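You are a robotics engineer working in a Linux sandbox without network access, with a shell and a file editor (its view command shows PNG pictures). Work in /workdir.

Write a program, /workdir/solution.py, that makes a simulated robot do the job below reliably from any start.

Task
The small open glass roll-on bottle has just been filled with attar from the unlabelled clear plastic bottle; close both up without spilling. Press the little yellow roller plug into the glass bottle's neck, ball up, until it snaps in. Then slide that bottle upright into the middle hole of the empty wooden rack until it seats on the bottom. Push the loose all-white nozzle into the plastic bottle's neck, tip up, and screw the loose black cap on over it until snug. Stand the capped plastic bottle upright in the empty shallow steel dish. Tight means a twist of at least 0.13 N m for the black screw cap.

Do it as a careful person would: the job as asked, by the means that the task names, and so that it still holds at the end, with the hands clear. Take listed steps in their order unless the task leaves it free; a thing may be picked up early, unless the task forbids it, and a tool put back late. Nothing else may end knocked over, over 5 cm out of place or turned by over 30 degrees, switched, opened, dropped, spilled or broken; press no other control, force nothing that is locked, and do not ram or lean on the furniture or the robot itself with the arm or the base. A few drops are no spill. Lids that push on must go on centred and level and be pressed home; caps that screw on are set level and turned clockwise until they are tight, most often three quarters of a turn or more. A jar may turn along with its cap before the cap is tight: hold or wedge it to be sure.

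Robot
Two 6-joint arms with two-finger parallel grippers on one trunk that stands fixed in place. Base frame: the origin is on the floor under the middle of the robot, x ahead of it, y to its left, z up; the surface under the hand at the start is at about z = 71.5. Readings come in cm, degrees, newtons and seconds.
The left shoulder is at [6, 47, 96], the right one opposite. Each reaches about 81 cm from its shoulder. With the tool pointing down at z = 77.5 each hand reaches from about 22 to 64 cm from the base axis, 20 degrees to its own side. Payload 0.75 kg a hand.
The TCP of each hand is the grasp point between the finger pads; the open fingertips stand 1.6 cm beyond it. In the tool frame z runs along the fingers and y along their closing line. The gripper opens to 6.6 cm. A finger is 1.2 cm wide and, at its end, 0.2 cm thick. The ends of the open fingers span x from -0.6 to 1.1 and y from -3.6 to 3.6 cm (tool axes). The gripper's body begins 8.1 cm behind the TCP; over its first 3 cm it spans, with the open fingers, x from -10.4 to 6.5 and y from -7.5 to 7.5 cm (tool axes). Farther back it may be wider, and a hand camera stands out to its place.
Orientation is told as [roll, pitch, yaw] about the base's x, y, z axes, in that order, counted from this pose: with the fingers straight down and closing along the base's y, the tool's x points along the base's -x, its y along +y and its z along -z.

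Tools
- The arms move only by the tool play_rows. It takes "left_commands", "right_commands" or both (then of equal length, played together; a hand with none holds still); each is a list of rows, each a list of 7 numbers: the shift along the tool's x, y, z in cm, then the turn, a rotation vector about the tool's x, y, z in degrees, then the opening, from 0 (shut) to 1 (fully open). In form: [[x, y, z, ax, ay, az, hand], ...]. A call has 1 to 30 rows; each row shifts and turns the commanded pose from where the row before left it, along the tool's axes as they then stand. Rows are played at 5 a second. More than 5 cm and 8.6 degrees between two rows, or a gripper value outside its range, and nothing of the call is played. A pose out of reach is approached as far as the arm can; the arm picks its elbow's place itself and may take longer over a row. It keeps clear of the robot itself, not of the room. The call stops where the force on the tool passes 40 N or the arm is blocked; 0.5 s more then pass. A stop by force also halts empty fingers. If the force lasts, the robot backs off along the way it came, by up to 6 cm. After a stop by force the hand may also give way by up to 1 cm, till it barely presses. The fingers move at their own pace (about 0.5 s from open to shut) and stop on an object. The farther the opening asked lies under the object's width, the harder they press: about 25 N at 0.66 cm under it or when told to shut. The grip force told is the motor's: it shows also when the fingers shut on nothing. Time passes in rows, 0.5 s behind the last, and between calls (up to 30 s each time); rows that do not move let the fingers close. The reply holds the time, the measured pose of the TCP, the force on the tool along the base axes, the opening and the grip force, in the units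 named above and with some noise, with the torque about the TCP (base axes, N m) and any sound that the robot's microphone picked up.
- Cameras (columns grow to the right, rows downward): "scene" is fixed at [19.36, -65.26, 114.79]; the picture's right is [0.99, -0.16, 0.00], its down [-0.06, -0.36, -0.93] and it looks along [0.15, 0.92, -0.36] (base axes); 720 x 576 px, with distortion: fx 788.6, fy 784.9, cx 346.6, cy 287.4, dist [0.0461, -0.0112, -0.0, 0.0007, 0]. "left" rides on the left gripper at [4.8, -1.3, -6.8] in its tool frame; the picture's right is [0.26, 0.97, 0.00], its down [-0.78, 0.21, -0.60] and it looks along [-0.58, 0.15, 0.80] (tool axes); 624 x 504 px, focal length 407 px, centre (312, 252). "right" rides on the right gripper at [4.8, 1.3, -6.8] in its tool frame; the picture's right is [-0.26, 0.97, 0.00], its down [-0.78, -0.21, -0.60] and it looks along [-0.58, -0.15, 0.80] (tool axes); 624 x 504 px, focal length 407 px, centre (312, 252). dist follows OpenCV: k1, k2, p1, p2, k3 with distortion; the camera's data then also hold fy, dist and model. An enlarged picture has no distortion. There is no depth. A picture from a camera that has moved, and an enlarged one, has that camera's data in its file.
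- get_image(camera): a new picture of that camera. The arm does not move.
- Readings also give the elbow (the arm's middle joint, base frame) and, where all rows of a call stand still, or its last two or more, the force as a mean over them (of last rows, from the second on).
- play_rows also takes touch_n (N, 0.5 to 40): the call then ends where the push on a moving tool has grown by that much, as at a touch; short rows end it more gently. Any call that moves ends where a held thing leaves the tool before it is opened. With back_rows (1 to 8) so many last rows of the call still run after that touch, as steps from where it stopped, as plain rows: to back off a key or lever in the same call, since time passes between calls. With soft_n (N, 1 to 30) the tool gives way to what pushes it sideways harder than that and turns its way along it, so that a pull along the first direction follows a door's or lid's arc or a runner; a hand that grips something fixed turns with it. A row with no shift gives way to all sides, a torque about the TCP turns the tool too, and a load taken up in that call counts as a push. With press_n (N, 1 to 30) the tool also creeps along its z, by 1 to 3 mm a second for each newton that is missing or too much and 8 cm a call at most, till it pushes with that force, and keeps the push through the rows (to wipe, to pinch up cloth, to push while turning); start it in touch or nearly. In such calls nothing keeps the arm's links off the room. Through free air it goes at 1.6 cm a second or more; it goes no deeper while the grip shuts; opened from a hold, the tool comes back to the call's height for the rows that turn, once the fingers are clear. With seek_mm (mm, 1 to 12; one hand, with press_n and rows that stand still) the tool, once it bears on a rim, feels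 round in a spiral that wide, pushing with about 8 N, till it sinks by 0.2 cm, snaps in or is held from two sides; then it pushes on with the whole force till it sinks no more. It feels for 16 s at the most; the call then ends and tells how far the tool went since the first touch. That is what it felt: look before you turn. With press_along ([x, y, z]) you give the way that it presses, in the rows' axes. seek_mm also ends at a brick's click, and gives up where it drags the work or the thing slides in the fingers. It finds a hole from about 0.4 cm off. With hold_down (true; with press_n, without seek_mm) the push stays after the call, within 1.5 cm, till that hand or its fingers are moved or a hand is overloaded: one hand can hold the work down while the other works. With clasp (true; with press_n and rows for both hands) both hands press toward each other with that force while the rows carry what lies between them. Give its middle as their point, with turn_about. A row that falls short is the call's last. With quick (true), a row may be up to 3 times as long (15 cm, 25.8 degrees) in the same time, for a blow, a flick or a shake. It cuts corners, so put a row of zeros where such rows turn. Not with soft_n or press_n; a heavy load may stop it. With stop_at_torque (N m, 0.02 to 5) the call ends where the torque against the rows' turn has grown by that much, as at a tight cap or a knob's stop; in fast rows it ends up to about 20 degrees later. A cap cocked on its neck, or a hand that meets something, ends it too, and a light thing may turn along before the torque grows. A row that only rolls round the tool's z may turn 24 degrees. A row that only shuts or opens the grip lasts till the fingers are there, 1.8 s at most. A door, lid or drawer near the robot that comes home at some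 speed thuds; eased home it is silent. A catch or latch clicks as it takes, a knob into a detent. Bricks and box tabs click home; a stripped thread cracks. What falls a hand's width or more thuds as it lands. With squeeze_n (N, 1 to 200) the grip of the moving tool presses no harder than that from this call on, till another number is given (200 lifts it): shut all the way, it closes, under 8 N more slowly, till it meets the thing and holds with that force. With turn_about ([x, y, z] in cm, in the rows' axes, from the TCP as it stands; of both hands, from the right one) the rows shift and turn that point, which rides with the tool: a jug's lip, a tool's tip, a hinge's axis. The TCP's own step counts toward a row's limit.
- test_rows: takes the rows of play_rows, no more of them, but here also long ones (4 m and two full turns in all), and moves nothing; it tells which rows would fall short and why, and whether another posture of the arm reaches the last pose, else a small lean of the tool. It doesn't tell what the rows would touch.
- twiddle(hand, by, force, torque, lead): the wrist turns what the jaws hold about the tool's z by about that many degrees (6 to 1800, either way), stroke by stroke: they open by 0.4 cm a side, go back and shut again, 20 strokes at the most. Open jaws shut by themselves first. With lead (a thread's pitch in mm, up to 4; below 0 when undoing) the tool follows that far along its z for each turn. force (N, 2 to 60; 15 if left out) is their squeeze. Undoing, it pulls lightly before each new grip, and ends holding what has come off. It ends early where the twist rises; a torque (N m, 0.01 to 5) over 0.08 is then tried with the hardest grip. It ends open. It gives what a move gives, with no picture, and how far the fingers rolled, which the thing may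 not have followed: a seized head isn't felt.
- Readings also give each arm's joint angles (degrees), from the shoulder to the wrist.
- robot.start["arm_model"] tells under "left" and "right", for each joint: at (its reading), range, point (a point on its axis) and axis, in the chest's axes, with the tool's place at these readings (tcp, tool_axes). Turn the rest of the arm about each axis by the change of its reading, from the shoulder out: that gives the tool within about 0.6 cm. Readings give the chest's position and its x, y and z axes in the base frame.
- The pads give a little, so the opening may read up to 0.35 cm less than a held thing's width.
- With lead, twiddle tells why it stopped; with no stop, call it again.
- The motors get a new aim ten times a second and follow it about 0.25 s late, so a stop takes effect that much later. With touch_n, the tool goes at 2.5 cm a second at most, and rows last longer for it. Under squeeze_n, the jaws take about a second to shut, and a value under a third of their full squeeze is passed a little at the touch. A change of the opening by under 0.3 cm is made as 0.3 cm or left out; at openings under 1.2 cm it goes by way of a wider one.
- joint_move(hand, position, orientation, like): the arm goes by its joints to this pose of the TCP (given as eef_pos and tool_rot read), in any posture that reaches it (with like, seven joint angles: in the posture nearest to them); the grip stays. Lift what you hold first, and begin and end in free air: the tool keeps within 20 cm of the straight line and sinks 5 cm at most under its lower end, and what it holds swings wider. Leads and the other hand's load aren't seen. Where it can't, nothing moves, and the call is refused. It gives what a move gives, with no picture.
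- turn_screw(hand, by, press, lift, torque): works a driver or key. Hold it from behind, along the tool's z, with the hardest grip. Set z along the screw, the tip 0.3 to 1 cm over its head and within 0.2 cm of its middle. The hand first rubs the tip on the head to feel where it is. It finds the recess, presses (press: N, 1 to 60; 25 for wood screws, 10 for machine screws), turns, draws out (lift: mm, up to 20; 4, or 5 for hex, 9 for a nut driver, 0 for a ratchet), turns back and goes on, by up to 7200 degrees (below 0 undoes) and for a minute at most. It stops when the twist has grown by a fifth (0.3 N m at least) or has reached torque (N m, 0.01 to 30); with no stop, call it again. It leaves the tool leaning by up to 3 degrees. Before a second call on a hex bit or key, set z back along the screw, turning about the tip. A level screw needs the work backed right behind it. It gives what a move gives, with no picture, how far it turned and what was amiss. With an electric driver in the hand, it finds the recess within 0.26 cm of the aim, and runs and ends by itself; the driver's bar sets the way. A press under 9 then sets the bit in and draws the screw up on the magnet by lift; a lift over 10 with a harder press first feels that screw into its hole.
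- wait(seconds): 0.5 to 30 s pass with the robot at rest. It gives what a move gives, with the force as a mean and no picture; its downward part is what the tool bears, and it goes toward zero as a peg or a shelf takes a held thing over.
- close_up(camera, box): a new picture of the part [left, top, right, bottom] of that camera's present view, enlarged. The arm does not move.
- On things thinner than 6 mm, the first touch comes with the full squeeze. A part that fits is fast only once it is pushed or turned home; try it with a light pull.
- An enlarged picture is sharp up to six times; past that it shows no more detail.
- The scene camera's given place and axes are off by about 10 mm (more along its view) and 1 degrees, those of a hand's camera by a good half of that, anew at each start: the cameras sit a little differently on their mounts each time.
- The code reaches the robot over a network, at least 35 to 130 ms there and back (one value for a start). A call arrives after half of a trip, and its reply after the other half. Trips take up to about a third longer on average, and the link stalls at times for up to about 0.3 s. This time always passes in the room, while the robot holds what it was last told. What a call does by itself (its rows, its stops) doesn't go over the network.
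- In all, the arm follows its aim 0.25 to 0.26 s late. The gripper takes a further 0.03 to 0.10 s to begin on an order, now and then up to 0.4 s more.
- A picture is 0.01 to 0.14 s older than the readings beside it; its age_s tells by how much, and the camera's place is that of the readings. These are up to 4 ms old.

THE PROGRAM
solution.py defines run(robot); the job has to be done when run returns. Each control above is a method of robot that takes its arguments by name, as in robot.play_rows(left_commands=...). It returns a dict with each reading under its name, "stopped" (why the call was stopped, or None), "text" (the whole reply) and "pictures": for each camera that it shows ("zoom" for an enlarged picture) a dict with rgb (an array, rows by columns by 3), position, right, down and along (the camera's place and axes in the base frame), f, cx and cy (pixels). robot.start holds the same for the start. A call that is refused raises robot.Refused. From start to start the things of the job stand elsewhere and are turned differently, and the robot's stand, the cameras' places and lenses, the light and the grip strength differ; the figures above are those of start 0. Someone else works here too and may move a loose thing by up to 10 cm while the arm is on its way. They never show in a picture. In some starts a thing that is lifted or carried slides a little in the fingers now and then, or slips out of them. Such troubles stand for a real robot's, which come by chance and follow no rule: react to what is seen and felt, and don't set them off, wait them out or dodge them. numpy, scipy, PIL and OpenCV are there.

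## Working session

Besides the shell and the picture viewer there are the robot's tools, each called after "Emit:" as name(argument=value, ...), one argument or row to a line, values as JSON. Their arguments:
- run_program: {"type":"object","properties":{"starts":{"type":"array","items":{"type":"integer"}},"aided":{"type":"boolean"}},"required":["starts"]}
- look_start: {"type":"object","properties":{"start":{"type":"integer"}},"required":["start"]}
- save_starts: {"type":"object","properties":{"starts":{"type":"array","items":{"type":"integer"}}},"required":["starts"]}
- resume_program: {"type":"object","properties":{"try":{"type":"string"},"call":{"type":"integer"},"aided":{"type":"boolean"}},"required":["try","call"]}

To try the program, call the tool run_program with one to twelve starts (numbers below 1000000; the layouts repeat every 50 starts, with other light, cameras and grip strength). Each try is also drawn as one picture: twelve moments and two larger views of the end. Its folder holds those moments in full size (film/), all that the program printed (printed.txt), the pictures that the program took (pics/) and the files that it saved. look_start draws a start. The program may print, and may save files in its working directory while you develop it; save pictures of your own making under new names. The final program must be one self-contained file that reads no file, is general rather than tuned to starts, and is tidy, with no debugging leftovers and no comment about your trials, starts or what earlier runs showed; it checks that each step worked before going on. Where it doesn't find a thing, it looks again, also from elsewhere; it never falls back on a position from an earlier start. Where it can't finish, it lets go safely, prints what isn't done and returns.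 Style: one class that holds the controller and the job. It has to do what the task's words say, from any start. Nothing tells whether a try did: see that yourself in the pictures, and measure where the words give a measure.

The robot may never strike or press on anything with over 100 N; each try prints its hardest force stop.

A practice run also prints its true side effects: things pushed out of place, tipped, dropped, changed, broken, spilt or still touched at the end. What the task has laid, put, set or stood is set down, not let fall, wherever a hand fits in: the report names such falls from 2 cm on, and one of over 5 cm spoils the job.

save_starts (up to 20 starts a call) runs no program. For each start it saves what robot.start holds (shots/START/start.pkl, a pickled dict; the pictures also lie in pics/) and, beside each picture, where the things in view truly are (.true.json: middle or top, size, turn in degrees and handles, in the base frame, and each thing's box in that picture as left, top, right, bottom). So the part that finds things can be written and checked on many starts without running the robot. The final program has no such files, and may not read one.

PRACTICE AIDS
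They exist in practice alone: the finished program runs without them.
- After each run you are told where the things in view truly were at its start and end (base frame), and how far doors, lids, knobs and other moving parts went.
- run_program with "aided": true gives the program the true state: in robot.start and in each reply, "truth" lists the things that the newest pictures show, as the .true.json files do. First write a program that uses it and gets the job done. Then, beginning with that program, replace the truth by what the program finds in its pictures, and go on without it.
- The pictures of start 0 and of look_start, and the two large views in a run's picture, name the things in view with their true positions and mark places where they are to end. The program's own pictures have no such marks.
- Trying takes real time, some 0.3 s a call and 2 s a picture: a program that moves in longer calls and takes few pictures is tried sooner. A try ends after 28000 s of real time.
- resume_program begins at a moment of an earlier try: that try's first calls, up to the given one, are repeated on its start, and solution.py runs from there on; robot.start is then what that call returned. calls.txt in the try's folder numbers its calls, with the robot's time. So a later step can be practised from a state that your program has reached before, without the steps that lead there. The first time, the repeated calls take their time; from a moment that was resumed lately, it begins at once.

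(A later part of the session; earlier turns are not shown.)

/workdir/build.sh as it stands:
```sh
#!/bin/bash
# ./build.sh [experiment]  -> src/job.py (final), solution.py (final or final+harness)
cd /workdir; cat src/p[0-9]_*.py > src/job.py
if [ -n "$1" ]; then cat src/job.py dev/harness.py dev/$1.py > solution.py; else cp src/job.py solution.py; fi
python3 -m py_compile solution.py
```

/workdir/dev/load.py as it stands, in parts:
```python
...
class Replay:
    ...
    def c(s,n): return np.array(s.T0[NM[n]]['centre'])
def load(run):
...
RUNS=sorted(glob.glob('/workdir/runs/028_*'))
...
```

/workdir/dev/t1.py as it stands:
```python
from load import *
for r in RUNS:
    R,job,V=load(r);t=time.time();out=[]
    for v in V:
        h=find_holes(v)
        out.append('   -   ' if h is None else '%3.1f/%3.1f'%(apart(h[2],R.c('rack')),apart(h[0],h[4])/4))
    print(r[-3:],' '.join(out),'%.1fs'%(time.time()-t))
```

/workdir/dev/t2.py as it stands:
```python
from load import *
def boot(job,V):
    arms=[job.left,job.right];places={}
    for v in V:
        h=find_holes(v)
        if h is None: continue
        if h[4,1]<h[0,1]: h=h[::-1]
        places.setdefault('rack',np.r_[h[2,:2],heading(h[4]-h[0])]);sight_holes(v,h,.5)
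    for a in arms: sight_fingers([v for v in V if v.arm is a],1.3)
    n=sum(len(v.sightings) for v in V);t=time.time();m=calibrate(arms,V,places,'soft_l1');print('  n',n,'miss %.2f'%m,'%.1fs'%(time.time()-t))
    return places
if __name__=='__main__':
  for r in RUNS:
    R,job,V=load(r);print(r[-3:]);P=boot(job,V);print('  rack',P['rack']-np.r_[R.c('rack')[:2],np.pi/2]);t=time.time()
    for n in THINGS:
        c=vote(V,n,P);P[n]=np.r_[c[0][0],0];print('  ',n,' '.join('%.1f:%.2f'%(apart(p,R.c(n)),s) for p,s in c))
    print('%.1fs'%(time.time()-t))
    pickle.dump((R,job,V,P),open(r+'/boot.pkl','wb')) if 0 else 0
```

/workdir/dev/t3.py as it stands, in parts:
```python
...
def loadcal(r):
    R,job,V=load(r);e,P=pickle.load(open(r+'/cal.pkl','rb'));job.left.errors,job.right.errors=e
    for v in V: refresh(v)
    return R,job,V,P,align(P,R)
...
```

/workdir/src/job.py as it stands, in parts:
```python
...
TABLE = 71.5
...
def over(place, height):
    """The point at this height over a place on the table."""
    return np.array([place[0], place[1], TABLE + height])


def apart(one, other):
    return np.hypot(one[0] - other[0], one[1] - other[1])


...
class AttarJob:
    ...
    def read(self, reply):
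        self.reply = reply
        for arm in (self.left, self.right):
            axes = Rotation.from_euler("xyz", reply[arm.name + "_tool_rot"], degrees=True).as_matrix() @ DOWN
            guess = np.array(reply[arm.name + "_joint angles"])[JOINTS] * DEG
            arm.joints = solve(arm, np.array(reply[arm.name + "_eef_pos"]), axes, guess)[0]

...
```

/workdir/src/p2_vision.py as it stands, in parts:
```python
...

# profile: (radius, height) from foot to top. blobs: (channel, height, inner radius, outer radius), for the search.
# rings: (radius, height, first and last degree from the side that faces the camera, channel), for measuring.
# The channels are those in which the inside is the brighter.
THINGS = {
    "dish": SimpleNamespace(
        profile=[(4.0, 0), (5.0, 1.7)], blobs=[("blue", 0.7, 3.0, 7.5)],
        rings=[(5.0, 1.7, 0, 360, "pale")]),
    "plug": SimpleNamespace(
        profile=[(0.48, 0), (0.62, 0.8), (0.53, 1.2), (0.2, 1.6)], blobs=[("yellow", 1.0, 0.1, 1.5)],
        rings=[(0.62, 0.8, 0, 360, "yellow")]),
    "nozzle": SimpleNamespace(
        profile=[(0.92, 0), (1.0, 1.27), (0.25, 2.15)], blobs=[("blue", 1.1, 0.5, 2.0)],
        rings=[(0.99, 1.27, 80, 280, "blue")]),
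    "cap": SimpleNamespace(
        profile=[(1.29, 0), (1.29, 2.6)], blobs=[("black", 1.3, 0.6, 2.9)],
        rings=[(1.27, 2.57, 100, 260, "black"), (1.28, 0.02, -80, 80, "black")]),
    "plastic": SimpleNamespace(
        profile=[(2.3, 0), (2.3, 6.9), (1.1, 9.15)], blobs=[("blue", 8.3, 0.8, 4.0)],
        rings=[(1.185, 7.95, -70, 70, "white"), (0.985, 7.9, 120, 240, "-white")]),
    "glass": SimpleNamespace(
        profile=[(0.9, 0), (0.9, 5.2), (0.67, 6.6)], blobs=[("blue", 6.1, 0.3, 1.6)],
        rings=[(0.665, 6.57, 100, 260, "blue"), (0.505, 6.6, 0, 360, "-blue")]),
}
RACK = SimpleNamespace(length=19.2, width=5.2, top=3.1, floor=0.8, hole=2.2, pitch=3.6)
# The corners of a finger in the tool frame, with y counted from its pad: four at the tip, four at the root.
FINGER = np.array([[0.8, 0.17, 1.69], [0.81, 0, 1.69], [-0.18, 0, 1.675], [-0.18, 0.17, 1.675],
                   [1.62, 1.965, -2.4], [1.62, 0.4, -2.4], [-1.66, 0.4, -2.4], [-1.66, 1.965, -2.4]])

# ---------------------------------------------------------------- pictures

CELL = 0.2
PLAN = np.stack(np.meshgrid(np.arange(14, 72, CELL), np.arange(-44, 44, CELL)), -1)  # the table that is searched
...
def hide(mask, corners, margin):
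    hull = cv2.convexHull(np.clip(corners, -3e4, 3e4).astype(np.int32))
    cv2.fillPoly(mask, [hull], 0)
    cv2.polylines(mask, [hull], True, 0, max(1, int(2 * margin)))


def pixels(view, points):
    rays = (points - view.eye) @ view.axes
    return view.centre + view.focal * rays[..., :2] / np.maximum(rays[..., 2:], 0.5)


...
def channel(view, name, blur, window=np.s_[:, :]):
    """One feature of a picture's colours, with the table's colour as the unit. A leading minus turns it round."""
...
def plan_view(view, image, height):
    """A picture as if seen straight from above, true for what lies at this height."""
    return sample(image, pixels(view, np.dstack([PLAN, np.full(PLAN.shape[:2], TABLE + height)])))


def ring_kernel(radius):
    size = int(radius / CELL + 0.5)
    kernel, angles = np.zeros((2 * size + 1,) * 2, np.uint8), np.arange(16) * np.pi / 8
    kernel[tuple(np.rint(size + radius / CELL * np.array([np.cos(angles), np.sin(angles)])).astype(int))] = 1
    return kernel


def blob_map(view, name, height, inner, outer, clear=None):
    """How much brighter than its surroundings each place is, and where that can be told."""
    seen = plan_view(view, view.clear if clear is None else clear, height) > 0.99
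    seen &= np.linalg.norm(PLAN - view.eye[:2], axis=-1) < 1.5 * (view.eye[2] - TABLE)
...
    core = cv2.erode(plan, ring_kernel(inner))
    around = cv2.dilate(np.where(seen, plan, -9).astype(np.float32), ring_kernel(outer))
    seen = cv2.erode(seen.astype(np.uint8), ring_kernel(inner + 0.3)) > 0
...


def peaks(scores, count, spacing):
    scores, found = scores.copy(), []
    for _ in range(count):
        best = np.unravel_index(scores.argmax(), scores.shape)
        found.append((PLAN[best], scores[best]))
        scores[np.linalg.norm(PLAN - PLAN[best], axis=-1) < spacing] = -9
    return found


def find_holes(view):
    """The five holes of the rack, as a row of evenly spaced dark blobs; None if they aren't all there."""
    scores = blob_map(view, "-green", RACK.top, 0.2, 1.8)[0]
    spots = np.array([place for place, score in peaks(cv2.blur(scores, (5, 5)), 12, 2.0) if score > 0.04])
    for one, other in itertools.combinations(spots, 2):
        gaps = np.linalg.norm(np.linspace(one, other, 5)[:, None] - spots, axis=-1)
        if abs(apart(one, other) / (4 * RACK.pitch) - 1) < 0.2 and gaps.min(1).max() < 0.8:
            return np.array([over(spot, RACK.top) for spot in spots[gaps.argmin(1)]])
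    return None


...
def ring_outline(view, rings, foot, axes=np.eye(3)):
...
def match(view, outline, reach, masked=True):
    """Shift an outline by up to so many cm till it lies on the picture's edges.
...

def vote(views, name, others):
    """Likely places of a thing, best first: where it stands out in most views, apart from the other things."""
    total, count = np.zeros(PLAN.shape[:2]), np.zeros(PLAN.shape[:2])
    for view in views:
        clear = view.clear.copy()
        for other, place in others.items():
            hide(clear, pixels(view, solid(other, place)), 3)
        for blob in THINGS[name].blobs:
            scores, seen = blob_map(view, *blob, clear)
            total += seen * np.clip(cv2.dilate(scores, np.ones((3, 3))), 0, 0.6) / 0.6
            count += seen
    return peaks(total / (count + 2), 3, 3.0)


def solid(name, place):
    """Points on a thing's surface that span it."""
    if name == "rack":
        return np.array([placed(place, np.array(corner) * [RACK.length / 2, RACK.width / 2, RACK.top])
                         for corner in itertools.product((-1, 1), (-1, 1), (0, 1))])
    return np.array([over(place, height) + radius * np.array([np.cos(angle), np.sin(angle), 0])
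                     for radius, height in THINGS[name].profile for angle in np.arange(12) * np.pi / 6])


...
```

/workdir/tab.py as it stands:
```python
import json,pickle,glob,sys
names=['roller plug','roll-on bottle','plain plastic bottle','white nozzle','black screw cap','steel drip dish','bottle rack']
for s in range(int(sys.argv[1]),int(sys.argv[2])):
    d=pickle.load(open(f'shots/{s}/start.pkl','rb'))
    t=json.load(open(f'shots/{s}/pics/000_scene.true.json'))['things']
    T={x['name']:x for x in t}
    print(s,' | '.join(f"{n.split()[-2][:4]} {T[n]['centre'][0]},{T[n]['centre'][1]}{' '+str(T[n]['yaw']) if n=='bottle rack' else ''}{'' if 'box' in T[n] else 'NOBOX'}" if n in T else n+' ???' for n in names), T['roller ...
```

```bash
cd /workdir/dev && cat > t5.py <<'EOF'
from t3 import *
C={'plastic':[("blue",7.95,1.08,3.6,.5),("blue",7.95,1.08,4.4,.5),("white",7.95,1.08,4,.5)],
   'glass':[("pale",5.8,.4,1.7,.2),("pale",5.8,.4,2.0,.2),("pale",5.9,.2,2.0,.25),("pale",5.7,.4,2.4,.2)]}
def bm(view,name,height,inner,outer,clear,mode):
    seen = plan_view(view, clear, height) > 0.99
    seen &= np.linalg.norm(PLAN - view.eye[:2], axis=-1) < 1.5 * (view.eye[2] - TABLE)
    plan = plan_view(view, channel(view, name, 1.5), height)
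    core = cv2.erode(plan, ring_kernel(inner)) if mode<2 else cv2.filter2D(plan,-1,ring_kernel(inner)/ring_kernel(inner).sum())
    w=seen.astype(np.float32)
    if mode==1:
        k=ring_kernel(outer).astype(np.float32);around=cv2.filter2D(plan*w,-1,k)/(cv2.filter2D(w,-1,k)+1e-3)
    else:
        soft=cv2.blur(plan*w,(5,5))/(cv2.blur(w,(5,5))+1e-3);around = cv2.dilate(np.where(seen, soft, -9).astype(np.float32), ring_kernel(outer))
    seen = cv2.erode(seen.astype(np.uint8), ring_kernel(inner + 0.3)) > 0
    return np.where(seen, core - around, 0), seen
for r in RUNS[int(sys.argv[1])::2]:
    R,job,V,P,T=loadcal(r);out=[]
    for n in C:
        for v in V:
            v.c2=v.clear.copy()
            for o,p in P.items(): hide(v.c2,pixels(v,solid(o,p)),3)
        for mode in (0,1,2):
          out.append('|')
          for bl in C[n]:
            M=[bm(v,*bl[:4],v.c2,mode) for v in V];A=np.array([np.clip(s/bl[4],0,1) for s,_ in M]);cnt=sum(s.astype(int) for _,s in M)
            S=(A.sum(0)-A.max(0))/(cnt+2);d=np.linalg.norm(PLAN-T(R.c(n)),axis=-1);out.append('%02d/%02d'%(100*S[d<.5].max(),100*S[d>2.5].max()))
        P[n]=np.r_[T(R.c(n)),0]
    print(r[-3:],*out)
EOF
export OMP_NUM_THREADS=1; (python3 t5.py 0 > /tmp/a.txt & python3 t5.py 1 > /tmp/b.txt; wait); cat /tmp/a.txt /tmp/b.txt
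```

```text
100 | 46/10 55/18 59/14 | 75/33 75/33 64/33 | 69/11 74/25 75/21 | 48/05 56/08 60/16 58/14 | 71/45 73/52 72/51 73/60 | 69/14 75/17 72/17 76/21
108 | 26/21 34/23 41/16 | 56/33 57/33 53/33 | 53/23 62/25 62/20 | 23/25 28/25 31/25 38/25 | 60/51 61/60 61/58 66/67 | 43/25 50/25 43/25 56/25
128 | 16/11 21/22 06/21 | 25/28 25/28 06/28 | 25/12 25/22 25/22 | 39/13 46/14 51/17 57/19 | 77/40 77/41 77/43 78/57 | 75/18 79/21 74/20 80/25
135 | 40/14 41/28 40/28 | 50/28 50/33 40/28 | 50/14 50/32 50/28 | 31/09 36/11 43/15 46/16 | 68/45 69/52 73/49 70/61 | 73/20 76/24 67/28 76/28
140 | 45/04 53/22 54/16 | 66/28 66/28 59/28 | 67/12 68/22 70/17 | 32/09 43/07 56/19 49/14 | 70/48 71/56 75/58 72/62 | 73/21 75/21 72/20 76/23
145 | 31/11 32/20 31/12 | 53/20 57/20 38/20 | 55/12 56/26 57/16 | 53/06 54/06 59/14 59/10 | 72/45 73/53 74/51 74/60 | 73/13 75/14 74/20 75/28
104 | 43/11 50/20 47/14 | 50/33 50/33 49/33 | 55/15 57/30 54/17 | 34/06 34/07 32/19 43/10 | 72/46 73/51 71/51 73/57 | 54/12 65/19 57/20 77/25
116 | 43/11 56/20 55/17 | 72/30 72/30 61/30 | 68/11 72/20 72/19 | 13/07 15/08 17/21 12/08 | 29/54 30/60 33/65 31/67 | 33/15 37/25 37/32 38/33
129 | 48/16 55/16 71/16 | 73/18 74/20 75/16 | 66/16 72/33 75/17 | 33/10 37/11 47/10 51/08 | 56/28 58/37 64/36 65/55 | 60/13 66/16 62/19 70/16
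139 | 58/11 65/22 58/20 | 66/33 66/33 58/33 | 66/12 66/25 66/22 | 20/01 18/05 26/20 17/15 | 44/53 47/63 45/63 47/67 | 33/11 33/12 36/20 32/22
142 | 40/12 35/25 40/19 | 40/30 40/30 40/30 | 40/13 39/28 40/22 | 30/06 40/07 40/13 44/07 | 62/36 67/42 63/42 65/53 | 61/15 70/18 57/30 71/28
147 | 59/16 59/20 55/20 | 75/25 75/26 58/25 | 75/16 73/25 75/20 | 20/05 29/06 24/20 31/15 | 51/42 54/48 57/47 57/60 | 45/20 50/20 44/20 56/33
```

```bash
cd /workdir && python3 - <<'EOF'
s=open('src/p2_vision.py').read()
a=s.index('# profile:'); b=s.index('RACK = ')
s=s[:a]+'''# profile: (radius, height) from foot to top.
# blob, to search by: (channel, height, inner radius, outer radius, full contrast between the two).
# rings, to measure by: (radius, height, first and last degree from the side that faces the camera, channel).
# The channels are those in which the inside is the brighter.
# grip: the fingertips' height; width: what the jaws then read; seat: the foot's height when home on its bottle.
THINGS = {
    "dish": SimpleNamespace(
        profile=[(4.0, 0), (5.0, 1.7)], blob=("pale", 1.2, 4.0, 7.0, 0.7),
        rings=[(5.0, 1.7, 0, 360, "pale")]),
    "plug": SimpleNamespace(
        profile=[(0.48, 0), (0.62, 0.8), (0.53, 1.2), (0.2, 1.6)], blob=("yellow", 1.0, 0.3, 1.6, 0.5),
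        rings=[(0.62, 0.77, -70, 70, "yellow"), (0.43, 1.35, 130, 230, "green")],
        grip=1.07, width=0.86, seat=5.83),
    "nozzle": SimpleNamespace(
        profile=[(0.92, 0), (1.0, 1.27), (0.25, 2.15)], blob=("blue", 1.1, 0.6, 2.2, 0.9),
        rings=[(0.99, 1.27, 80, 280, "blue"), (0.92, 0.02, -50, 50, "pale")],
        grip=1.45, width=0.52, seat=8.07),
    "cap": SimpleNamespace(
        profile=[(1.29, 0), (1.29, 2.6)], blob=("black", 1.3, 0.6, 3.1, 0.6),
        rings=[(1.27, 2.57, 100, 260, "black"), (1.28, 0.02, -80, 80, "black")],
        grip=1.1, width=2.44, seat=7.95),
    "plastic": SimpleNamespace(
        profile=[(2.3, 0), (2.3, 7.0), (1.3, 9.15)], blob=("blue", 7.95, 1.08, 3.6, 0.5),
        rings=[(1.185, 7.95, -70, 70, "white"), (0.985, 7.9, 120, 240, "-white")],
        grip=8.1, width=2.1),
    "glass": SimpleNamespace(
        profile=[(0.9, 0), (0.9, 5.2), (0.67, 6.6)], blob=("pale", 5.8, 0.4, 1.7, 0.2),
        rings=[(0.665, 6.57, 100, 260, "blue"), (0.505, 6.6, 0, 360, "-blue")],
        grip=4.0, width=1.7),
}
'''+s[b:]
a=s.index('def ring_kernel'); b=s.index('def peaks')
s=s[:a]+'''def ring_kernel(radius):
    size = int(radius / CELL + 0.5)
    kernel, angles = np.zeros((2 * size + 1,) * 2, np.uint8), np.arange(16) * np.pi / 8
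    kernel[tuple(np.rint(size + radius / CELL * np.array([np.cos(angles), np.sin(angles)])).astype(int))] = 1
    return kernel


def blob_map(view, clear, name, height, inner, outer):
    """How much brighter than its surroundings each place is, and where that can be told."""
    near = np.linalg.norm(PLAN - view.eye[:2], axis=-1) < 1.5 * (view.eye[2] - TABLE)
    seen = (near & (plan_view(view, clear, height) > 0.99)).astype(np.float32)
    plan = plan_view(view, channel(view, name, 1.5), height)
    core = cv2.filter2D(plan, -1, ring_kernel(inner) / ring_kernel(inner).sum())
    soft = cv2.blur(plan * seen, (5, 5)) / (cv2.blur(seen, (5, 5)) + 1e-3)
    around = cv2.dilate(soft * seen - 9 * (1 - seen), ring_kernel(outer))
    seen = cv2.erode(seen, ring_kernel(0.8 * inner + 0.4))
    return seen * (core - around), seen


'''+s[b:]
s=s.replace('blob_map(view, "-green", RACK.top, 0.2, 1.8)','blob_map(view, view.clear, "-green", RACK.top, 0.4, 1.8)').replace('peaks(cv2.blur(scores, (5, 5)), 12, 2.0) if score > 0.04','peaks(scores, 12, 2.0) if score > 0.15')
a=s.index('def vote'); b=s.index('def solid')
s=s[:a]+'''def vote(views, name, base, others):
    """Likely places of a thing at this height, best first: where it stands out in most views, the others aside."""
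    feature, height, inner, outer, contrast = THINGS[name].blob
    votes, count = [], 2
    for view in views:
        clear = view.clear.copy()
        for points in others:
            hide(clear, pixels(view, points), 3)
        scores, seen = blob_map(view, clear, feature, base + height, inner, outer)
        votes.append(np.clip(scores / contrast, 0, 1))
        count = count + seen
    return peaks(cv2.blur((np.sum(votes, axis=0) - np.max(votes, axis=0)) / count, (3, 3)), 3, 3.0)


'''+s[b:]
open('src/p2_vision.py','w').write(s)
EOF
./build.sh x_survey; cd dev; cat > t6.py <<'EOF'
from t3 import *
for r in RUNS[int(sys.argv[1])::2]:
    R,job,V,P0,T=loadcal(r);P={'rack':P0['rack']};out=[]
    for n in THINGS:
        c=vote(V,n,0,[solid(o,p) for o,p in P.items()]);P[n]=np.r_[c[0][0],0];out.append('%s %.1f %02d/%02d'%(n,apart(c[0][0],T(R.c(n))),100*c[0][1],100*c[1][1]))
    E=np.array([[np.linalg.norm(s),q] for s,q,sh in [match(v,ring_outline(v,THINGS['nozzle'].rings,over(T(R.c('nozzle')),0)),.3) for v in V] if sh>.9])
    print(r[-3:],*out,np.median(E,0),E[:,0].max().round(1))
EOF
export OMP_NUM_THREADS=1; (python3 t6.py 0 > /tmp/a.txt & python3 t6.py 1 > /tmp/b.txt; wait); cat /tmp/a.txt /tmp/b.txt; python3 t1.py; cd ..; python3 tab.py | head -60
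```

```text
100 dish 0.8 33/31 plug 0.3 66/05 nozzle 0.1 74/04 cap 0.1 57/25 plastic 0.2 64/08 glass 0.3 63/11 [0.37 0.72] 1.4
108 dish 0.7 33/24 plug 0.3 64/07 nozzle 0.2 73/06 cap 0.2 56/32 plastic 0.2 45/22 glass 0.3 31/11 [0.38 0.74] 0.9
128 dish 0.8 32/25 plug 0.3 68/07 nozzle 0.2 77/05 cap 0.2 52/29 plastic 1.1 35/09 glass 0.1 70/16 [0.37 0.76] 0.7
135 dish 0.8 31/31 plug 0.3 66/06 nozzle 0.3 74/05 cap 0.2 53/27 plastic 0.6 47/13 glass 0.1 66/15 [0.72 0.75] 1.6
140 dish 0.7 33/28 plug 0.4 68/06 nozzle 0.1 73/05 cap 0.2 50/15 plastic 0.3 65/10 glass 0.1 67/14 [0.64 0.74] 1.5
145 dish 45.2 28/08 plug 0.3 60/04 nozzle 0.1 78/05 cap 0.2 60/21 plastic 0.1 46/09 glass 0.1 69/10 [0.41 0.73] 1.2
104 dish 34.4 27/14 plug 0.3 68/06 nozzle 0.1 79/05 cap 0.4 49/34 plastic 0.4 17/09 glass 0.0 50/11 [0.44 0.78] 1.2
116 dish 44.0 21/08 plug 0.2 62/05 nozzle 0.0 77/04 cap 0.2 56/13 plastic 0.3 64/12 glass 0.3 26/12 [0.45 0.75] 2.0
129 dish 38.5 25/07 plug 0.4 47/04 nozzle 0.1 58/05 cap 0.2 55/21 plastic 0.2 65/12 glass 0.2 54/09 [0.38 0.7 ] 0.9
139 dish 0.8 39/15 plug 0.4 67/06 nozzle 0.2 74/06 cap 0.2 61/27 plastic 0.4 65/10 glass 0.2 28/04 [0.41 0.75] 1.7
142 dish 0.8 32/17 plug 0.3 69/07 nozzle 0.1 73/11 cap 0.1 54/24 plastic 0.4 42/09 glass 0.1 52/09 [0.56 0.73] 1.3
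147 dish 0.7 39/28 plug 0.4 72/08 nozzle 0.2 75/10 cap 0.2 58/25 plastic 0.1 72/10 glass 0.2 38/10 [0.34 0.75] 0.9
100 2.3/3.5 0.8/3.5 2.4/3.5    -    3.1/3.4    -       -    3.1/3.5    -    1.5/3.6 0.3/3.8    -       -    2.2/3.4    -    0.4/3.6    -       -    1.0s
104 2.0/3.7 1.5/3.7 1.5/3.7    -    3.1/4.0    -       -    1.3/3.7    -    1.9/3.6 1.4/3.5    -       -       -       -    2.8/3.4    -       -    0.9s
108    -    1.5/3.6 1.1/3.6    -    1.5/3.6    -       -    0.6/3.8    -    0.8/3.5 1.5/3.3    -       -       -       -    1.8/3.4    -       -    0.9s
116 1.3/3.6 0.9/3.4 1.0/3.7    -    0.4/3.5    -       -    1.4/3.7    -    1.0/3.6 0.2/3.6    -       -    2.5/3.3 0.9/3.5 1.6/3.5    -       -    0.9s
128 1.4/3.5 1.0/3.3 1.3/3.6    -    0.2/3.4    -       -    1.9/3.6    -    1.6/3.7 1.3/3.7    -       -       -       -       -       -       -    0.9s
129 1.7/3.6 0.9/3.3 1.6/3.6    -    0.7/3.3    -       -    1.6/3.6    -    4.0/3.8 3.1/3.9    -       -       -       -       -    5.1/3.8    -    0.9s
135 0.8/3.6 1.2/3.7 0.3/3.5    -    0.8/3.7    -       -    0.6/3.5    -    0.6/3.6 1.2/3.6    -       -       -       -       -       -       -    0.9s
139    -    0.7/3.6 1.6/3.5    -    1.5/3.6    -       -    2.2/3.5    -    2.9/3.6 0.4/3.9    -       -    2.3/3.4    -    0.6/3.6    -       -    0.9s
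140 2.0/3.6 1.8/3.5 1.6/3.5    -       -       -       -    2.4/3.5    -    0.7/3.5 0.3/3.4    -       -       -    1.3/3.3 0.9/3.4    -       -    0.9s
142 0.6/3.6 0.4/3.6 1.0/3.5    -    0.2/3.6    -       -    1.2/3.5    -    0.6/3.7 1.4/3.8    -       -       -       -       -       -       -    0.9s
145 1.0/3.5 0.4/3.4 1.4/3.6    -    0.8/3.4    -       -    1.1/3.5    -    1.4/3.6 0.6/3.4    -       -       -    0.9/3.4 0.9/3.3    -       -    1.0s
147 3.1/3.8 1.6/3.6 2.7/3.9    -    2.1/3.6    -       -    3.5/3.8    -    2.6/3.3 2.8/3.0    -       -    1.6/3.2 2.9/3.1 3.4/3.1    -       -    0.9sTraceback (most recent call last):
  File "/workdir/tab.py", line 3, in <module>
    for s in range(int(sys.argv[1]),int(sys.argv[2])):
                       ~~~~~~~~^^^
IndexError: list index out of range
```

```bash
cd /workdir && sed -i 's/blob=("pale", 1.2, 4.0, 7.0, 0.7)/blob=("blue", 0.7, 3.4, 6.2, 1.0)/' src/p2_vision.py && ./build.sh x_survey; cd dev; cat > t6.py <<'EOF'
from t3 import *
def rf(V,n,p):
    E=[match(v,ring_outline(v,THINGS[n].rings,over(p,0)),.8 if n=='dish' else .4) for v in V];E=[q for s,q,sh in E if sh>.6];return np.median(E) if E else 0
for r in RUNS[int(sys.argv[1])::2]:
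    R,job,V,P0,T=loadcal(r);P={'rack':P0['rack']};out=[]
    for n in THINGS:
        c=vote(V,n,0,[solid(o,p) for o,p in P.items()]);P[n]=np.r_[c[0][0],0];out.append('%s %.1f %02d/%02d f%02d/%02d'%(n[:3],apart(c[0][0],T(R.c(n))),100*c[0][1],100*c[1][1],100*rf(V,n,c[0][0]),100*rf(V,n,c[1][0])))
    print(r[-3:],*out)
EOF
export OMP_NUM_THREADS=1; (python3 t6.py 0 > /tmp/a.txt & python3 t6.py 1 > /tmp/b.txt; wait); cat /tmp/a.txt /tmp/b.txt; cd ..; cat tab.py | head -8; python3 - <<'EOF'
import json,glob,numpy as np
NM={'plug':'roller plug','glass':'roll-on bottle','rack':'bottle rack','nozzle':'white nozzle','plastic':'plain plastic bottle','cap':'black screw cap','dish':'steel drip dish'}
L={}
for s in range(50):
    T={}
    for f in glob.glob(f'shots/{s}/pics/*.true.json'):
        j=json.load(open(f));j=j if isinstance(j,list) else j.get('things',j)
        for t in j: T[t['name']]=t
    L[s]={k:T[v]['centre'][:2] for k,v in NM.items() if v in T}
json.dump(L,open('layouts.json','w'))
d=lambda p,s:np.hypot(p[0]-6,p[1]-47*s)
for s,l in L.items():
    g=lambda n,k:'%2.0f'%d(l[n],k) if n in l else '--'
    print(f"{s:2d} pl{g('plug',1)} gl{g('glass',1)}/{g('glass',-1)} ra{g('rack',1)} no{g('nozzle',1)} ps{g('plastic',1)}/{g('plastic',-1)} ca{g('cap',-1)} di{g('dish',-1)}",end='\n' if s%2 else '   ')
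EOF
```

```text
100 dis 0.2 66/37 f50/17 plu 0.3 66/05 f72/55 noz 0.1 74/04 f72/20 cap 0.1 57/25 f60/31 pla 0.2 64/10 f79/00 gla 0.3 63/11 f43/08
108 dis 0.3 59/34 f53/18 plu 0.3 64/07 f74/52 noz 0.2 73/06 f75/24 cap 0.2 56/32 f56/26 pla 0.2 45/22 f82/18 gla 0.3 31/11 f26/13
128 dis 0.3 54/41 f57/18 plu 0.3 68/07 f76/53 noz 0.2 77/05 f76/20 cap 0.2 52/29 f59/32 pla 0.6 36/09 f70/00 gla 0.1 70/16 f48/08
135 dis 0.3 61/44 f52/18 plu 0.3 66/06 f75/54 noz 0.3 74/05 f74/22 cap 0.2 53/27 f56/31 pla 0.6 47/13 f69/07 gla 0.1 66/15 f44/09
140 dis 0.2 59/44 f48/17 plu 0.4 68/06 f75/57 noz 0.1 73/05 f75/24 cap 0.2 50/15 f57/27 pla 0.3 65/10 f80/10 gla 0.1 67/14 f28/06
145 dis 10.8 33/29 f18/42 plu 0.3 60/10 f72/47 noz 0.1 78/10 f73/42 cap 0.2 60/19 f64/25 pla 0.1 46/08 f78/00 gla 0.1 69/10 f48/09
104 dis 12.1 46/41 f18/56 plu 0.3 68/06 f79/54 noz 0.1 79/05 f78/14 cap 0.4 49/24 f55/28 pla 0.4 17/12 f86/00 gla 0.0 50/11 f45/10
116 dis 10.6 43/40 f17/52 plu 0.2 62/06 f74/53 noz 0.0 77/10 f74/09 cap 0.2 56/23 f61/27 pla 0.3 64/12 f83/03 gla 0.3 26/12 f47/09
129 dis 0.4 47/15 f52/16 plu 0.4 47/07 f70/53 noz 0.1 58/05 f71/13 cap 0.2 55/25 f60/25 pla 0.2 65/14 f74/04 gla 0.2 54/09 f39/07
139 dis 0.4 62/38 f52/19 plu 0.4 67/06 f74/42 noz 0.2 74/06 f75/44 cap 0.2 61/27 f59/26 pla 0.4 65/10 f78/09 gla 0.2 28/04 f19/18
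142 dis 0.2 62/43 f51/16 plu 0.3 69/07 f75/32 noz 0.1 73/11 f73/31 cap 0.1 54/24 f54/22 pla 0.4 42/10 f82/02 gla 0.1 52/09 f36/08
147 dis 0.2 69/54 f57/18 plu 0.4 72/08 f78/55 noz 0.2 75/10 f75/22 cap 0.2 58/25 f64/28 pla 0.1 72/11 f82/03 gla 0.2 38/10 f32/15
import json,pickle,glob,sys
names=['roller plug','roll-on bottle','plain plastic bottle','white nozzle','black screw cap','steel drip dish','bottle rack']
for s in range(int(sys.argv[1]),int(sys.argv[2])):
    d=pickle.load(open(f'shots/{s}/start.pkl','rb'))
    t=json.load(open(f'shots/{s}/pics/000_scene.true.json'))['things']
    T={x['name']:x for x in t}
    print(s,' | '.join(f"{n.split()[-2][:4]} {T[n]['centre'][0]},{T[n]['centre'][1]}{' '+str(T[n]['yaw']) if n=='bottle rack' else ''}{'' if 'box' in T[n] else 'NOBOX'}" if n in T else n+' ???' for n in names), T['roller plug']['foot_top_z'], d['chest position'])
 0 pl52 gl49/74 ra59 no45 ps48/59 ca48 di60    1 pl55 gl47/59 ra62 no49 ps63/45 ca45 di54
 2 pl48 gl50/57 ra55 no42 ps54/50 ca45 di56    3 pl52 gl63/42 ra59 no46 ps52/53 ca41 di53
 4 pl52 gl62/43 ra59 no46 ps65/47 ca41 di53    5 pl48 gl50/60 ra55 no42 ps72/47 ca45 di56
 6 pl45 gl53/65 ra52 no38 ps65/43 ca49 di60    7 pl48 gl56/61 ra55 no42 ps60/42 ca45 di56
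 8 pl55 gl48/63 ra63 no49 ps60/48 ca52 di64    9 pl55 gl60/47 ra62 no49 ps57/54 ca45 di54
10 pl45 gl43/67 ra52 no38 ps58/44 ca49 di60   11 pl45 gl43/66 ra52 no38 ps41/61 ca49 di60
12 pl48 gl55/59 ra55 no42 ps61/40 ca45 di56   13 pl52 gl55/47 ra59 no46 ps61/49 ca41 di49
14 pl48 gl54/68 ra56 no42 ps55/49 ca52 di63   15 pl52 gl40/62 ra59 no46 ps55/47 ca41 di53
16 pl48 gl51/47 ra55 no42 ps45/57 ca45 di48   17 pl48 gl52/53 ra56 no42 ps51/65 ca52 di63
18 pl52 gl60/62 ra59 no45 ps65/41 ca48 di60   19 pl52 gl50/58 ra59 no46 ps66/37 ca41 di47
20 pl48 gl41/67 ra56 no42 ps71/53 ca52 di63   21 pl48 gl49/57 ra55 no42 ps70/40 ca45 di56
22 pl48 gl35/68 ra55 no42 ps52/55 ca45 di56   23 pl45 gl43/63 ra52 no38 ps50/55 ca49 di60
24 pl52 gl59/49 ra59 no45 ps66/42 ca48 di60   25 pl45 gl41/63 ra52 no38 ps47/57 ca49 di60
26 pl52 gl41/60 ra59 no46 ps55/56 ca41 di53   27 pl52 gl46/57 ra59 no45 ps57/55 ca48 di59
28 pl55 gl59/54 ra62 no49 ps63/60 ca45 di56   29 pl48 gl43/72 ra55 no42 ps50/61 ca45 di52
30 pl45 gl45/67 ra52 no38 ps49/57 ca49 di56   31 pl48 gl39/72 ra56 no42 ps55/59 ca52 di63
32 pl48 gl49/52 ra55 no42 ps69/39 ca45 di56   33 pl48 gl49/60 ra55 no42 ps48/54 ca45 di56
34 pl45 gl51/56 ra52 no38 ps46/54 ca49 di60   35 pl55 gl52/61 ra62 no49 ps77/43 ca45 di56
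36 pl48 gl50/60 ra55 no42 ps49/51 ca45 di49   37 pl52 gl51/53 ra59 no45 ps50/61 ca48 di60
38 pl45 gl40/65 ra52 no38 ps50/54 ca49 di60   39 pl55 gl55/51 ra63 no49 ps59/53 ca52 di64
40 pl49 gl51/53 ra55 no43 ps55/45 ca38 di49   41 pl52 gl58/56 ra59 no46 ps61/44 ca41 di53
42 pl52 gl45/60 ra59 no46 ps76/37 ca41 di53   43 pl48 gl46/56 ra55 no42 ps55/47 ca45 di56
44 pl48 gl48/61 ra55 no42 ps61/41 ca45 di56   45 pl52 gl64/50 ra59 no46 ps60/41 ca41 di45
46 pl55 gl50/55 ra63 no49 ps74/46 ca52 di64   47 pl48 gl46/55 ra55 no42 ps51/56 ca45 di57
48 pl45 gl47/58 ra52 no38 ps52/48 ca49 di60   49 pl41 gl44/66 ra48 no35 ps65/44 ca47 di57
```

```bash
cd /workdir && ls runs/026_start2 | head -20; grep -l "cap" dev/*.py; tail -45 runs/026_start2/solution.py 2>/dev/null; cat runs/026_start2/o.txt | cut -c1-190 | head -50
```

```text
calls.txt
film
film.png
log.pkl
o.txt
pics
printed.txt
solution.py
v01_neck.png
v02_end.png
v03_end.png
v04_end.png
dev/ex.py
dev/harness.py
dev/load.py
dev/t3.py
dev/truepose.py
import sys; sys.path.insert(0,'/workdir/dev')
from ex import *
from vis import *
def run(robot):
    np.set_printoptions(precision=2)
    L=pickle.load(open('/workdir/runs/022_start2/log.pkl','rb'))['log'];e=L[133-108]
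    S=2;d=Ex(robot,S);h='right';a=Arm(d,h,S);a.qc=e['qc'];a.g=0
    pt=np.array([0.15,-0.02,2.89]);top=np.array([29.07,-3.63,80.65]);y=205;R=tilt(y)
    for k in range(4):
        a.move(top+[0,0,1.7],R,pt,speed=1)
        a.move(top+[0,0,1.7]-R[:,0]*2,R,pt);d.wait(.5);v=look(d,a,'neck',top,6);g,s=find(v,NOZZLE,np.r_[top[:2],79.55],.5);keep(d,v,(NOZZLE,g));d.p('neck',g,s);top[:2]=g[:2]
        a.move(top+[0,0,1.7],R,pt);a.move(top+[0,0,.8],R,pt,speed=.5);d.p(a.servo(top+[0,0,.5],R,pt,tol=.04,tolz=.12))
        bias=np.zeros(3)
        for i in range(6):
            tg=np.r_[top[:2],a.at(pt)[2]-.45]+bias
            a.play([a.aim(tg,R@rv([0,0,np.radians(w)]),0,pt,a.q) for w in (7,14,21,14,7,0,-7,-14,-21,-14,-7,0)]);bias[:2]-=.5*(a.at(pt)-top)[:2]
            d.say('twist %s'%(a.at(pt)-top),a,'cap','plastic')
            if a.at(pt)[2]<top[2]-.4: break
        if a.at(pt)[2]<top[2]-.4: break
    else: return
    for stroke,FF in enumerate(([0]*3+[3]*4,[3]*7,[3,6,9,12,15,17,17])):
        for F in FF:
            z0=a.at(pt)[2];Q=[]
            for w in range(6):
                y-=7.5;Q.append(a.aim(np.r_[top[:2],z0-.2],tilt(y),F,pt,a.q+[0,0,0,0,0,np.radians(7.5*(w+1))]))
            r=a.play(Q+[Q[-1]]*2);d.say('F%d turn %d %s q6 %.2f tau %.2f'%(F,y,a.at(pt)-top,np.degrees(a.qc[5]-a.q[5]),a.torque()[5]),a,'cap','plastic')
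            if r['stopped']: d.save();return
        d.shot('end','scene',top,8)
        c=a.at(pt);a.play([a.aim(c-[0,0,.1],tilt(y),0,pt,a.q)]*2);a.grip(4);d.say('open',a,'cap','plastic');top[:2]=d.c('cap')[:2]
        if stroke==2: break
        for y in(-30,40,100,160,205): a.move(c,tilt(y),pt)
        c[:2]=top[:2];a.servo(c,tilt(y),pt,tol=.06,tolz=.2);a.grip(0);d.say('shut',a,'cap','plastic')
    a.move(c+[0,0,4],tilt(y),pt)
    d.save()
neck [29.04 -3.65 79.55] 0.8629624421046382
(5, array([ 0.02,  0.01,  0.07,  0.  , -0.01,  0.  ]))
twist [0.27 0.29 0.23] t 181.0 tip [29.46 -3.31 82.09] [  -0.2    0.5 -154.3] F [1.5, 3.4, 10.6] [-0.52, 0.19, 0.07] w 2.44 32.6 | None cap[29.2, -3.3, 82.2] tilt 0 yaw 65.0 plastic[29.2, -3
twist [ 0.17  0.09 -0.14] t 184.2 tip [29.36 -3.51 81.72] [  -0.     0.4 -155.1] F [1.1, 1.5, 6.7] [-0.43, 0.27, -0.04] w 2.44 32.8 | None cap[29.1, -3.5, 82.0] tilt 3 yaw 63.0 plastic[29.2,
twist [ 0.13  0.08 -0.44] t 187.3 tip [29.31 -3.53 81.42] [  -0.2    0.5 -154.8] F [2.6, 4.7, 5.6] [-0.45, 0.11, 0.03] w 2.44 33.3 | None cap[29.0, -3.5, 81.7] tilt 3 yaw 64.0 plastic[29.1, 
F0 turn 160 [ 0.15  0.05 -0.79] q6 0.47 tau -0.07 t 189.6 tip [29.33 -3.68 81.07] [  0.    0.1 160.3] F [-5.4, -8.7, 2.3] [0.01, -0.05, 0.07] w 2.44 33.1 | None cap[29.1, -3.5, 81.3] tilt 3 
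F0 turn 115 [ 0.07  0.05 -0.83] q6 0.47 tau -0.06 t 191.9 tip [29.16 -3.75 81.03] [ -0.2  -0.1 115.4] F [-8.8, -16.7, 5.6] [-0.06, -0.04, 0.05] w 2.44 33.3 | None cap[29.1, -3.5, 81.3] tilt 
F0 turn 70 [ 0.29  0.22 -0.83] q6 0.49 tau -0.11 t 194.2 tip [29.25 -3.58 81.03] [-0.3 -0.5 70.5] F [2.0, 6.1, 9.8] [-0.72, 0.11, 0.07] w 2.44 32.7 | None cap[29.3, -3.3, 81.3] tilt 3 yaw -7
F3 turn 25 [ 0.19  0.32 -0.91] q6 0.34 tau -0.05 t 196.5 tip [29.07 -3.38 80.95] [ 0.1 -0.4 25.4] F [2.5, 5.3, 12.3] [-0.41, 0.19, 0.04] w 2.44 33.0 | None cap[29.3, -3.3, 81.2] tilt 3 yaw -
F3 turn -20 [ 0.16  0.43 -0.95] q6 0.49 tau -0.02 t 198.8 tip [29.06 -3.15 80.91] [  0.3  -0.  -19.6] F [3.1, 6.6, 12.3] [-0.41, 0.26, 0.01] w 2.44 33.1 | None cap[29.2, -3.2, 81.2] tilt 3 y
F3 turn -65 [ 0.28  0.51 -1.01] q6 0.17 tau 0.11 t 201.1 tip [29.27 -2.99 80.85] [  0.4   0.4 -65. ] F [8.6, 14.4, 12.4] [-0.29, 0.51, -0.1] w 2.44 33.0 | None cap[29.3, -3.1, 81.1] tilt 2 y
F3 turn -110 [ 0.41  0.48 -1.07] q6 0.40 tau 0.03 t 203.4 tip [29.53 -3.04 80.79] [   0.     0.7 -109.9] F [3.0, 5.8, 10.6] [0.28, 0.24, 0.0] w 2.41 32.8 | None cap[29.4, -3.2, 81.1] tilt 2 
open t 206.2 tip [29.56 -3.09 80.51] [   0.1   -0.1 -110.2] F [-8.2, -15.0, 1.8] [0.31, -0.05, 0.0] w 4.03 0.2 | None cap[29.6, -3.3, 81.1] tilt 0 yaw 107.0 plastic[29.6, -3.3, 76.1] tilt 0 
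shut t 223.9 tip [29.73 -3.38 80.85] [   0.3   -0.4 -154.7] F [10.3, 20.6, 0.2] [-0.39, 0.2, -0.02] w 2.49 33.4 | None cap[29.6, -3.3, 81.1] tilt 0 yaw 107.0 plastic[29.6, -3.3, 76.1] tilt 0
F3 turn 160 [-0.03 -0.2  -1.08] q6 0.33 tau -0.01 t 226.4 tip [29.71 -3.57 80.78] [  0.2   0.1 160.2] F [0.2, 1.4, 11.7] [-0.58, 0.42, 0.0] w 2.49 33.4 | None cap[29.6, -3.4, 81.0] tilt 0 ya
F3 turn 115 [-0.04 -0.13 -1.11] q6 0.28 tau -0.10 t 228.7 tip [29.61 -3.58 80.75] [ -0.    0.1 115.3] F [1.1, 1.7, 14.2] [-0.64, 0.38, 0.08] w 2.49 33.3 | None cap[29.6, -3.4, 81.0] tilt 1 y
F3 turn 70 [-0.02 -0.1  -1.16] q6 0.34 tau -0.01 t 231.0 tip [29.51 -3.54 80.7 ] [ 0.1  0.1 70.1] F [-4.7, -8.7, 8.4] [0.38, -0.02, 0.03] w 2.49 33.1 | None cap[29.6, -3.4, 80.9] tilt 0 yaw 
F3 turn 25 [-0.01 -0.06 -1.18] q6 0.60 tau -0.08 t 233.3 tip [29.44 -3.41 80.68] [-0.2  0.1 25.6] F [-3.2, -6.8, 10.5] [0.19, -0.06, 0.09] w 2.49 32.9 | None cap[29.5, -3.3, 80.9] tilt 1 yaw
F3 turn -20 [ 0.06 -0.04 -1.24] q6 0.52 tau -0.05 t 235.6 tip [29.51 -3.26 80.62] [ -0.2  -0.1 -19.6] F [6.9, 13.8, 14.4] [-0.57, 0.45, 0.04] w 2.49 33.1 | None cap[29.6, -3.3, 80.9] tilt 1 
F3 turn -65 [ 0.01  0.25 -1.27] q6 0.59 tau -0.09 t 237.9 tip [29.55 -2.9  80.59] [ -0.   -0.1 -64.3] F [6.8, 15.7, 11.8] [-0.43, 0.15, 0.08] w 2.49 33.3 | None cap[29.5, -3.0, 80.9] tilt 0 
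F3 turn -110 [ 0.33  0.07 -1.26] q6 0.20 tau -0.02 t 240.2 tip [30.   -3.09 80.6 ] [   0.4    0.2 -109.8] F [9.6, 14.2, 13.7] [-0.51, 0.31, 0.0] w 2.49 32.9 | None cap[29.9, -3.1, 80.9] tilt
open t 242.9 tip [29.9  -3.36 80.32] [   0.    -0.6 -109.9] F [-9.4, -18.1, 1.2] [0.45, -0.2, 0.01] w 3.97 0.0 | None cap[29.9, -3.1, 80.9] tilt 0 yaw 152.0 plastic[29.9, -3.1, 76.1] tilt 0 
shut t 261.7 tip [30.07 -3.08 80.63] [   0.    0. -155.] F [9.9, 17.6, -0.7] [-0.2, 0.0, 0.05] w 2.52 33.1 | None cap[29.9, -3.0, 80.9] tilt 0 yaw 152.0 plastic[29.9, -3.1, 76.1] tilt 0 yaw 
F3 turn 160 [-0.14  0.07 -1.27] q6 0.24 tau -0.02 t 264.0 tip [29.91 -3.1  80.59] [ -0.    0.  160.4] F [-1.0, 1.0, 9.9] [-0.4, 0.28, 0.01] w 2.52 33.3 | None cap[29.7, -3.0, 80.9] tilt 0 ya
F6 turn 115 [-0.16 -0.02 -1.29] q6 0.66 tau -0.09 t 266.3 tip [29.79 -3.27 80.57] [ -0.1  -0.  115.8] F [-4.0, -7.0, 12.3] [0.01, -0.07, 0.09] w 2.52 32.9 | None cap[29.7, -3.0, 80.9] tilt 0
F9 turn 70 [-0.12 -0.12 -1.3 ] q6 0.91 tau -0.10 t 268.6 tip [29.71 -3.37 80.56] [-0.1 -0.1 70.9] F [-4.7, -9.7, 17.4] [-0.19, 0.09, 0.09] w 2.52 32.7 | None cap[29.8, -3.2, 80.8] tilt 0 yaw
F12 turn 25 [-0.16  0.01 -1.3 ] q6 0.75 tau -0.12 t 270.9 tip [29.58 -3.14 80.56] [-0.1  0.  25.9] F [4.1, 7.9, 24.3] [-0.68, 0.46, 0.11] w 2.52 33.5 | None cap[29.7, -3.1, 80.8] tilt 0 yaw 
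F15 turn -20 [-0.1   0.12 -1.32] q6 0.92 tau -0.21 t 273.2 tip [29.66 -2.91 80.54] [ -0.1   0.2 -19.1] F [0.8, 2.0, 28.1] [-0.26, 0.16, 0.21] w 2.52 33.7 | None cap[29.8, -3.0, 80.8] tilt 0 
F17 turn -65 [ 0.    0.25 -1.36] q6 1.01 tau -0.21 t 275.5 tip [29.85 -2.7  80.5 ] [ -0.1  -0.  -64. ] F [6.5, 13.6, 30.1] [-0.35, 0.22, 0.2] w 2.52 33.6 | None cap[29.9, -2.8, 80.8] tilt 0 
F17 turn -110 [-0.02  0.14 -1.47] q6 1.17 tau -0.22 t 277.8 tip [29.95 -2.81 80.39] [  -0.    -0.1 -108.9] F [6.9, 12.6, 29.0] [-0.24, 0.2, 0.22] w 2.49 33.0 | None cap[29.8, -2.9, 80.8] til
open t 280.4 tip [29.93 -2.81 80.42] [  -0.1    0.  -109.8] F [3.5, 6.3, 5.6] [-0.44, 0.15, 0.06] w 4.0 0.1 | None cap[29.8, -2.9, 80.8] tilt 0 yaw -157.0 plastic[29.8, -2.9, 76.1] tilt 0 ya
```

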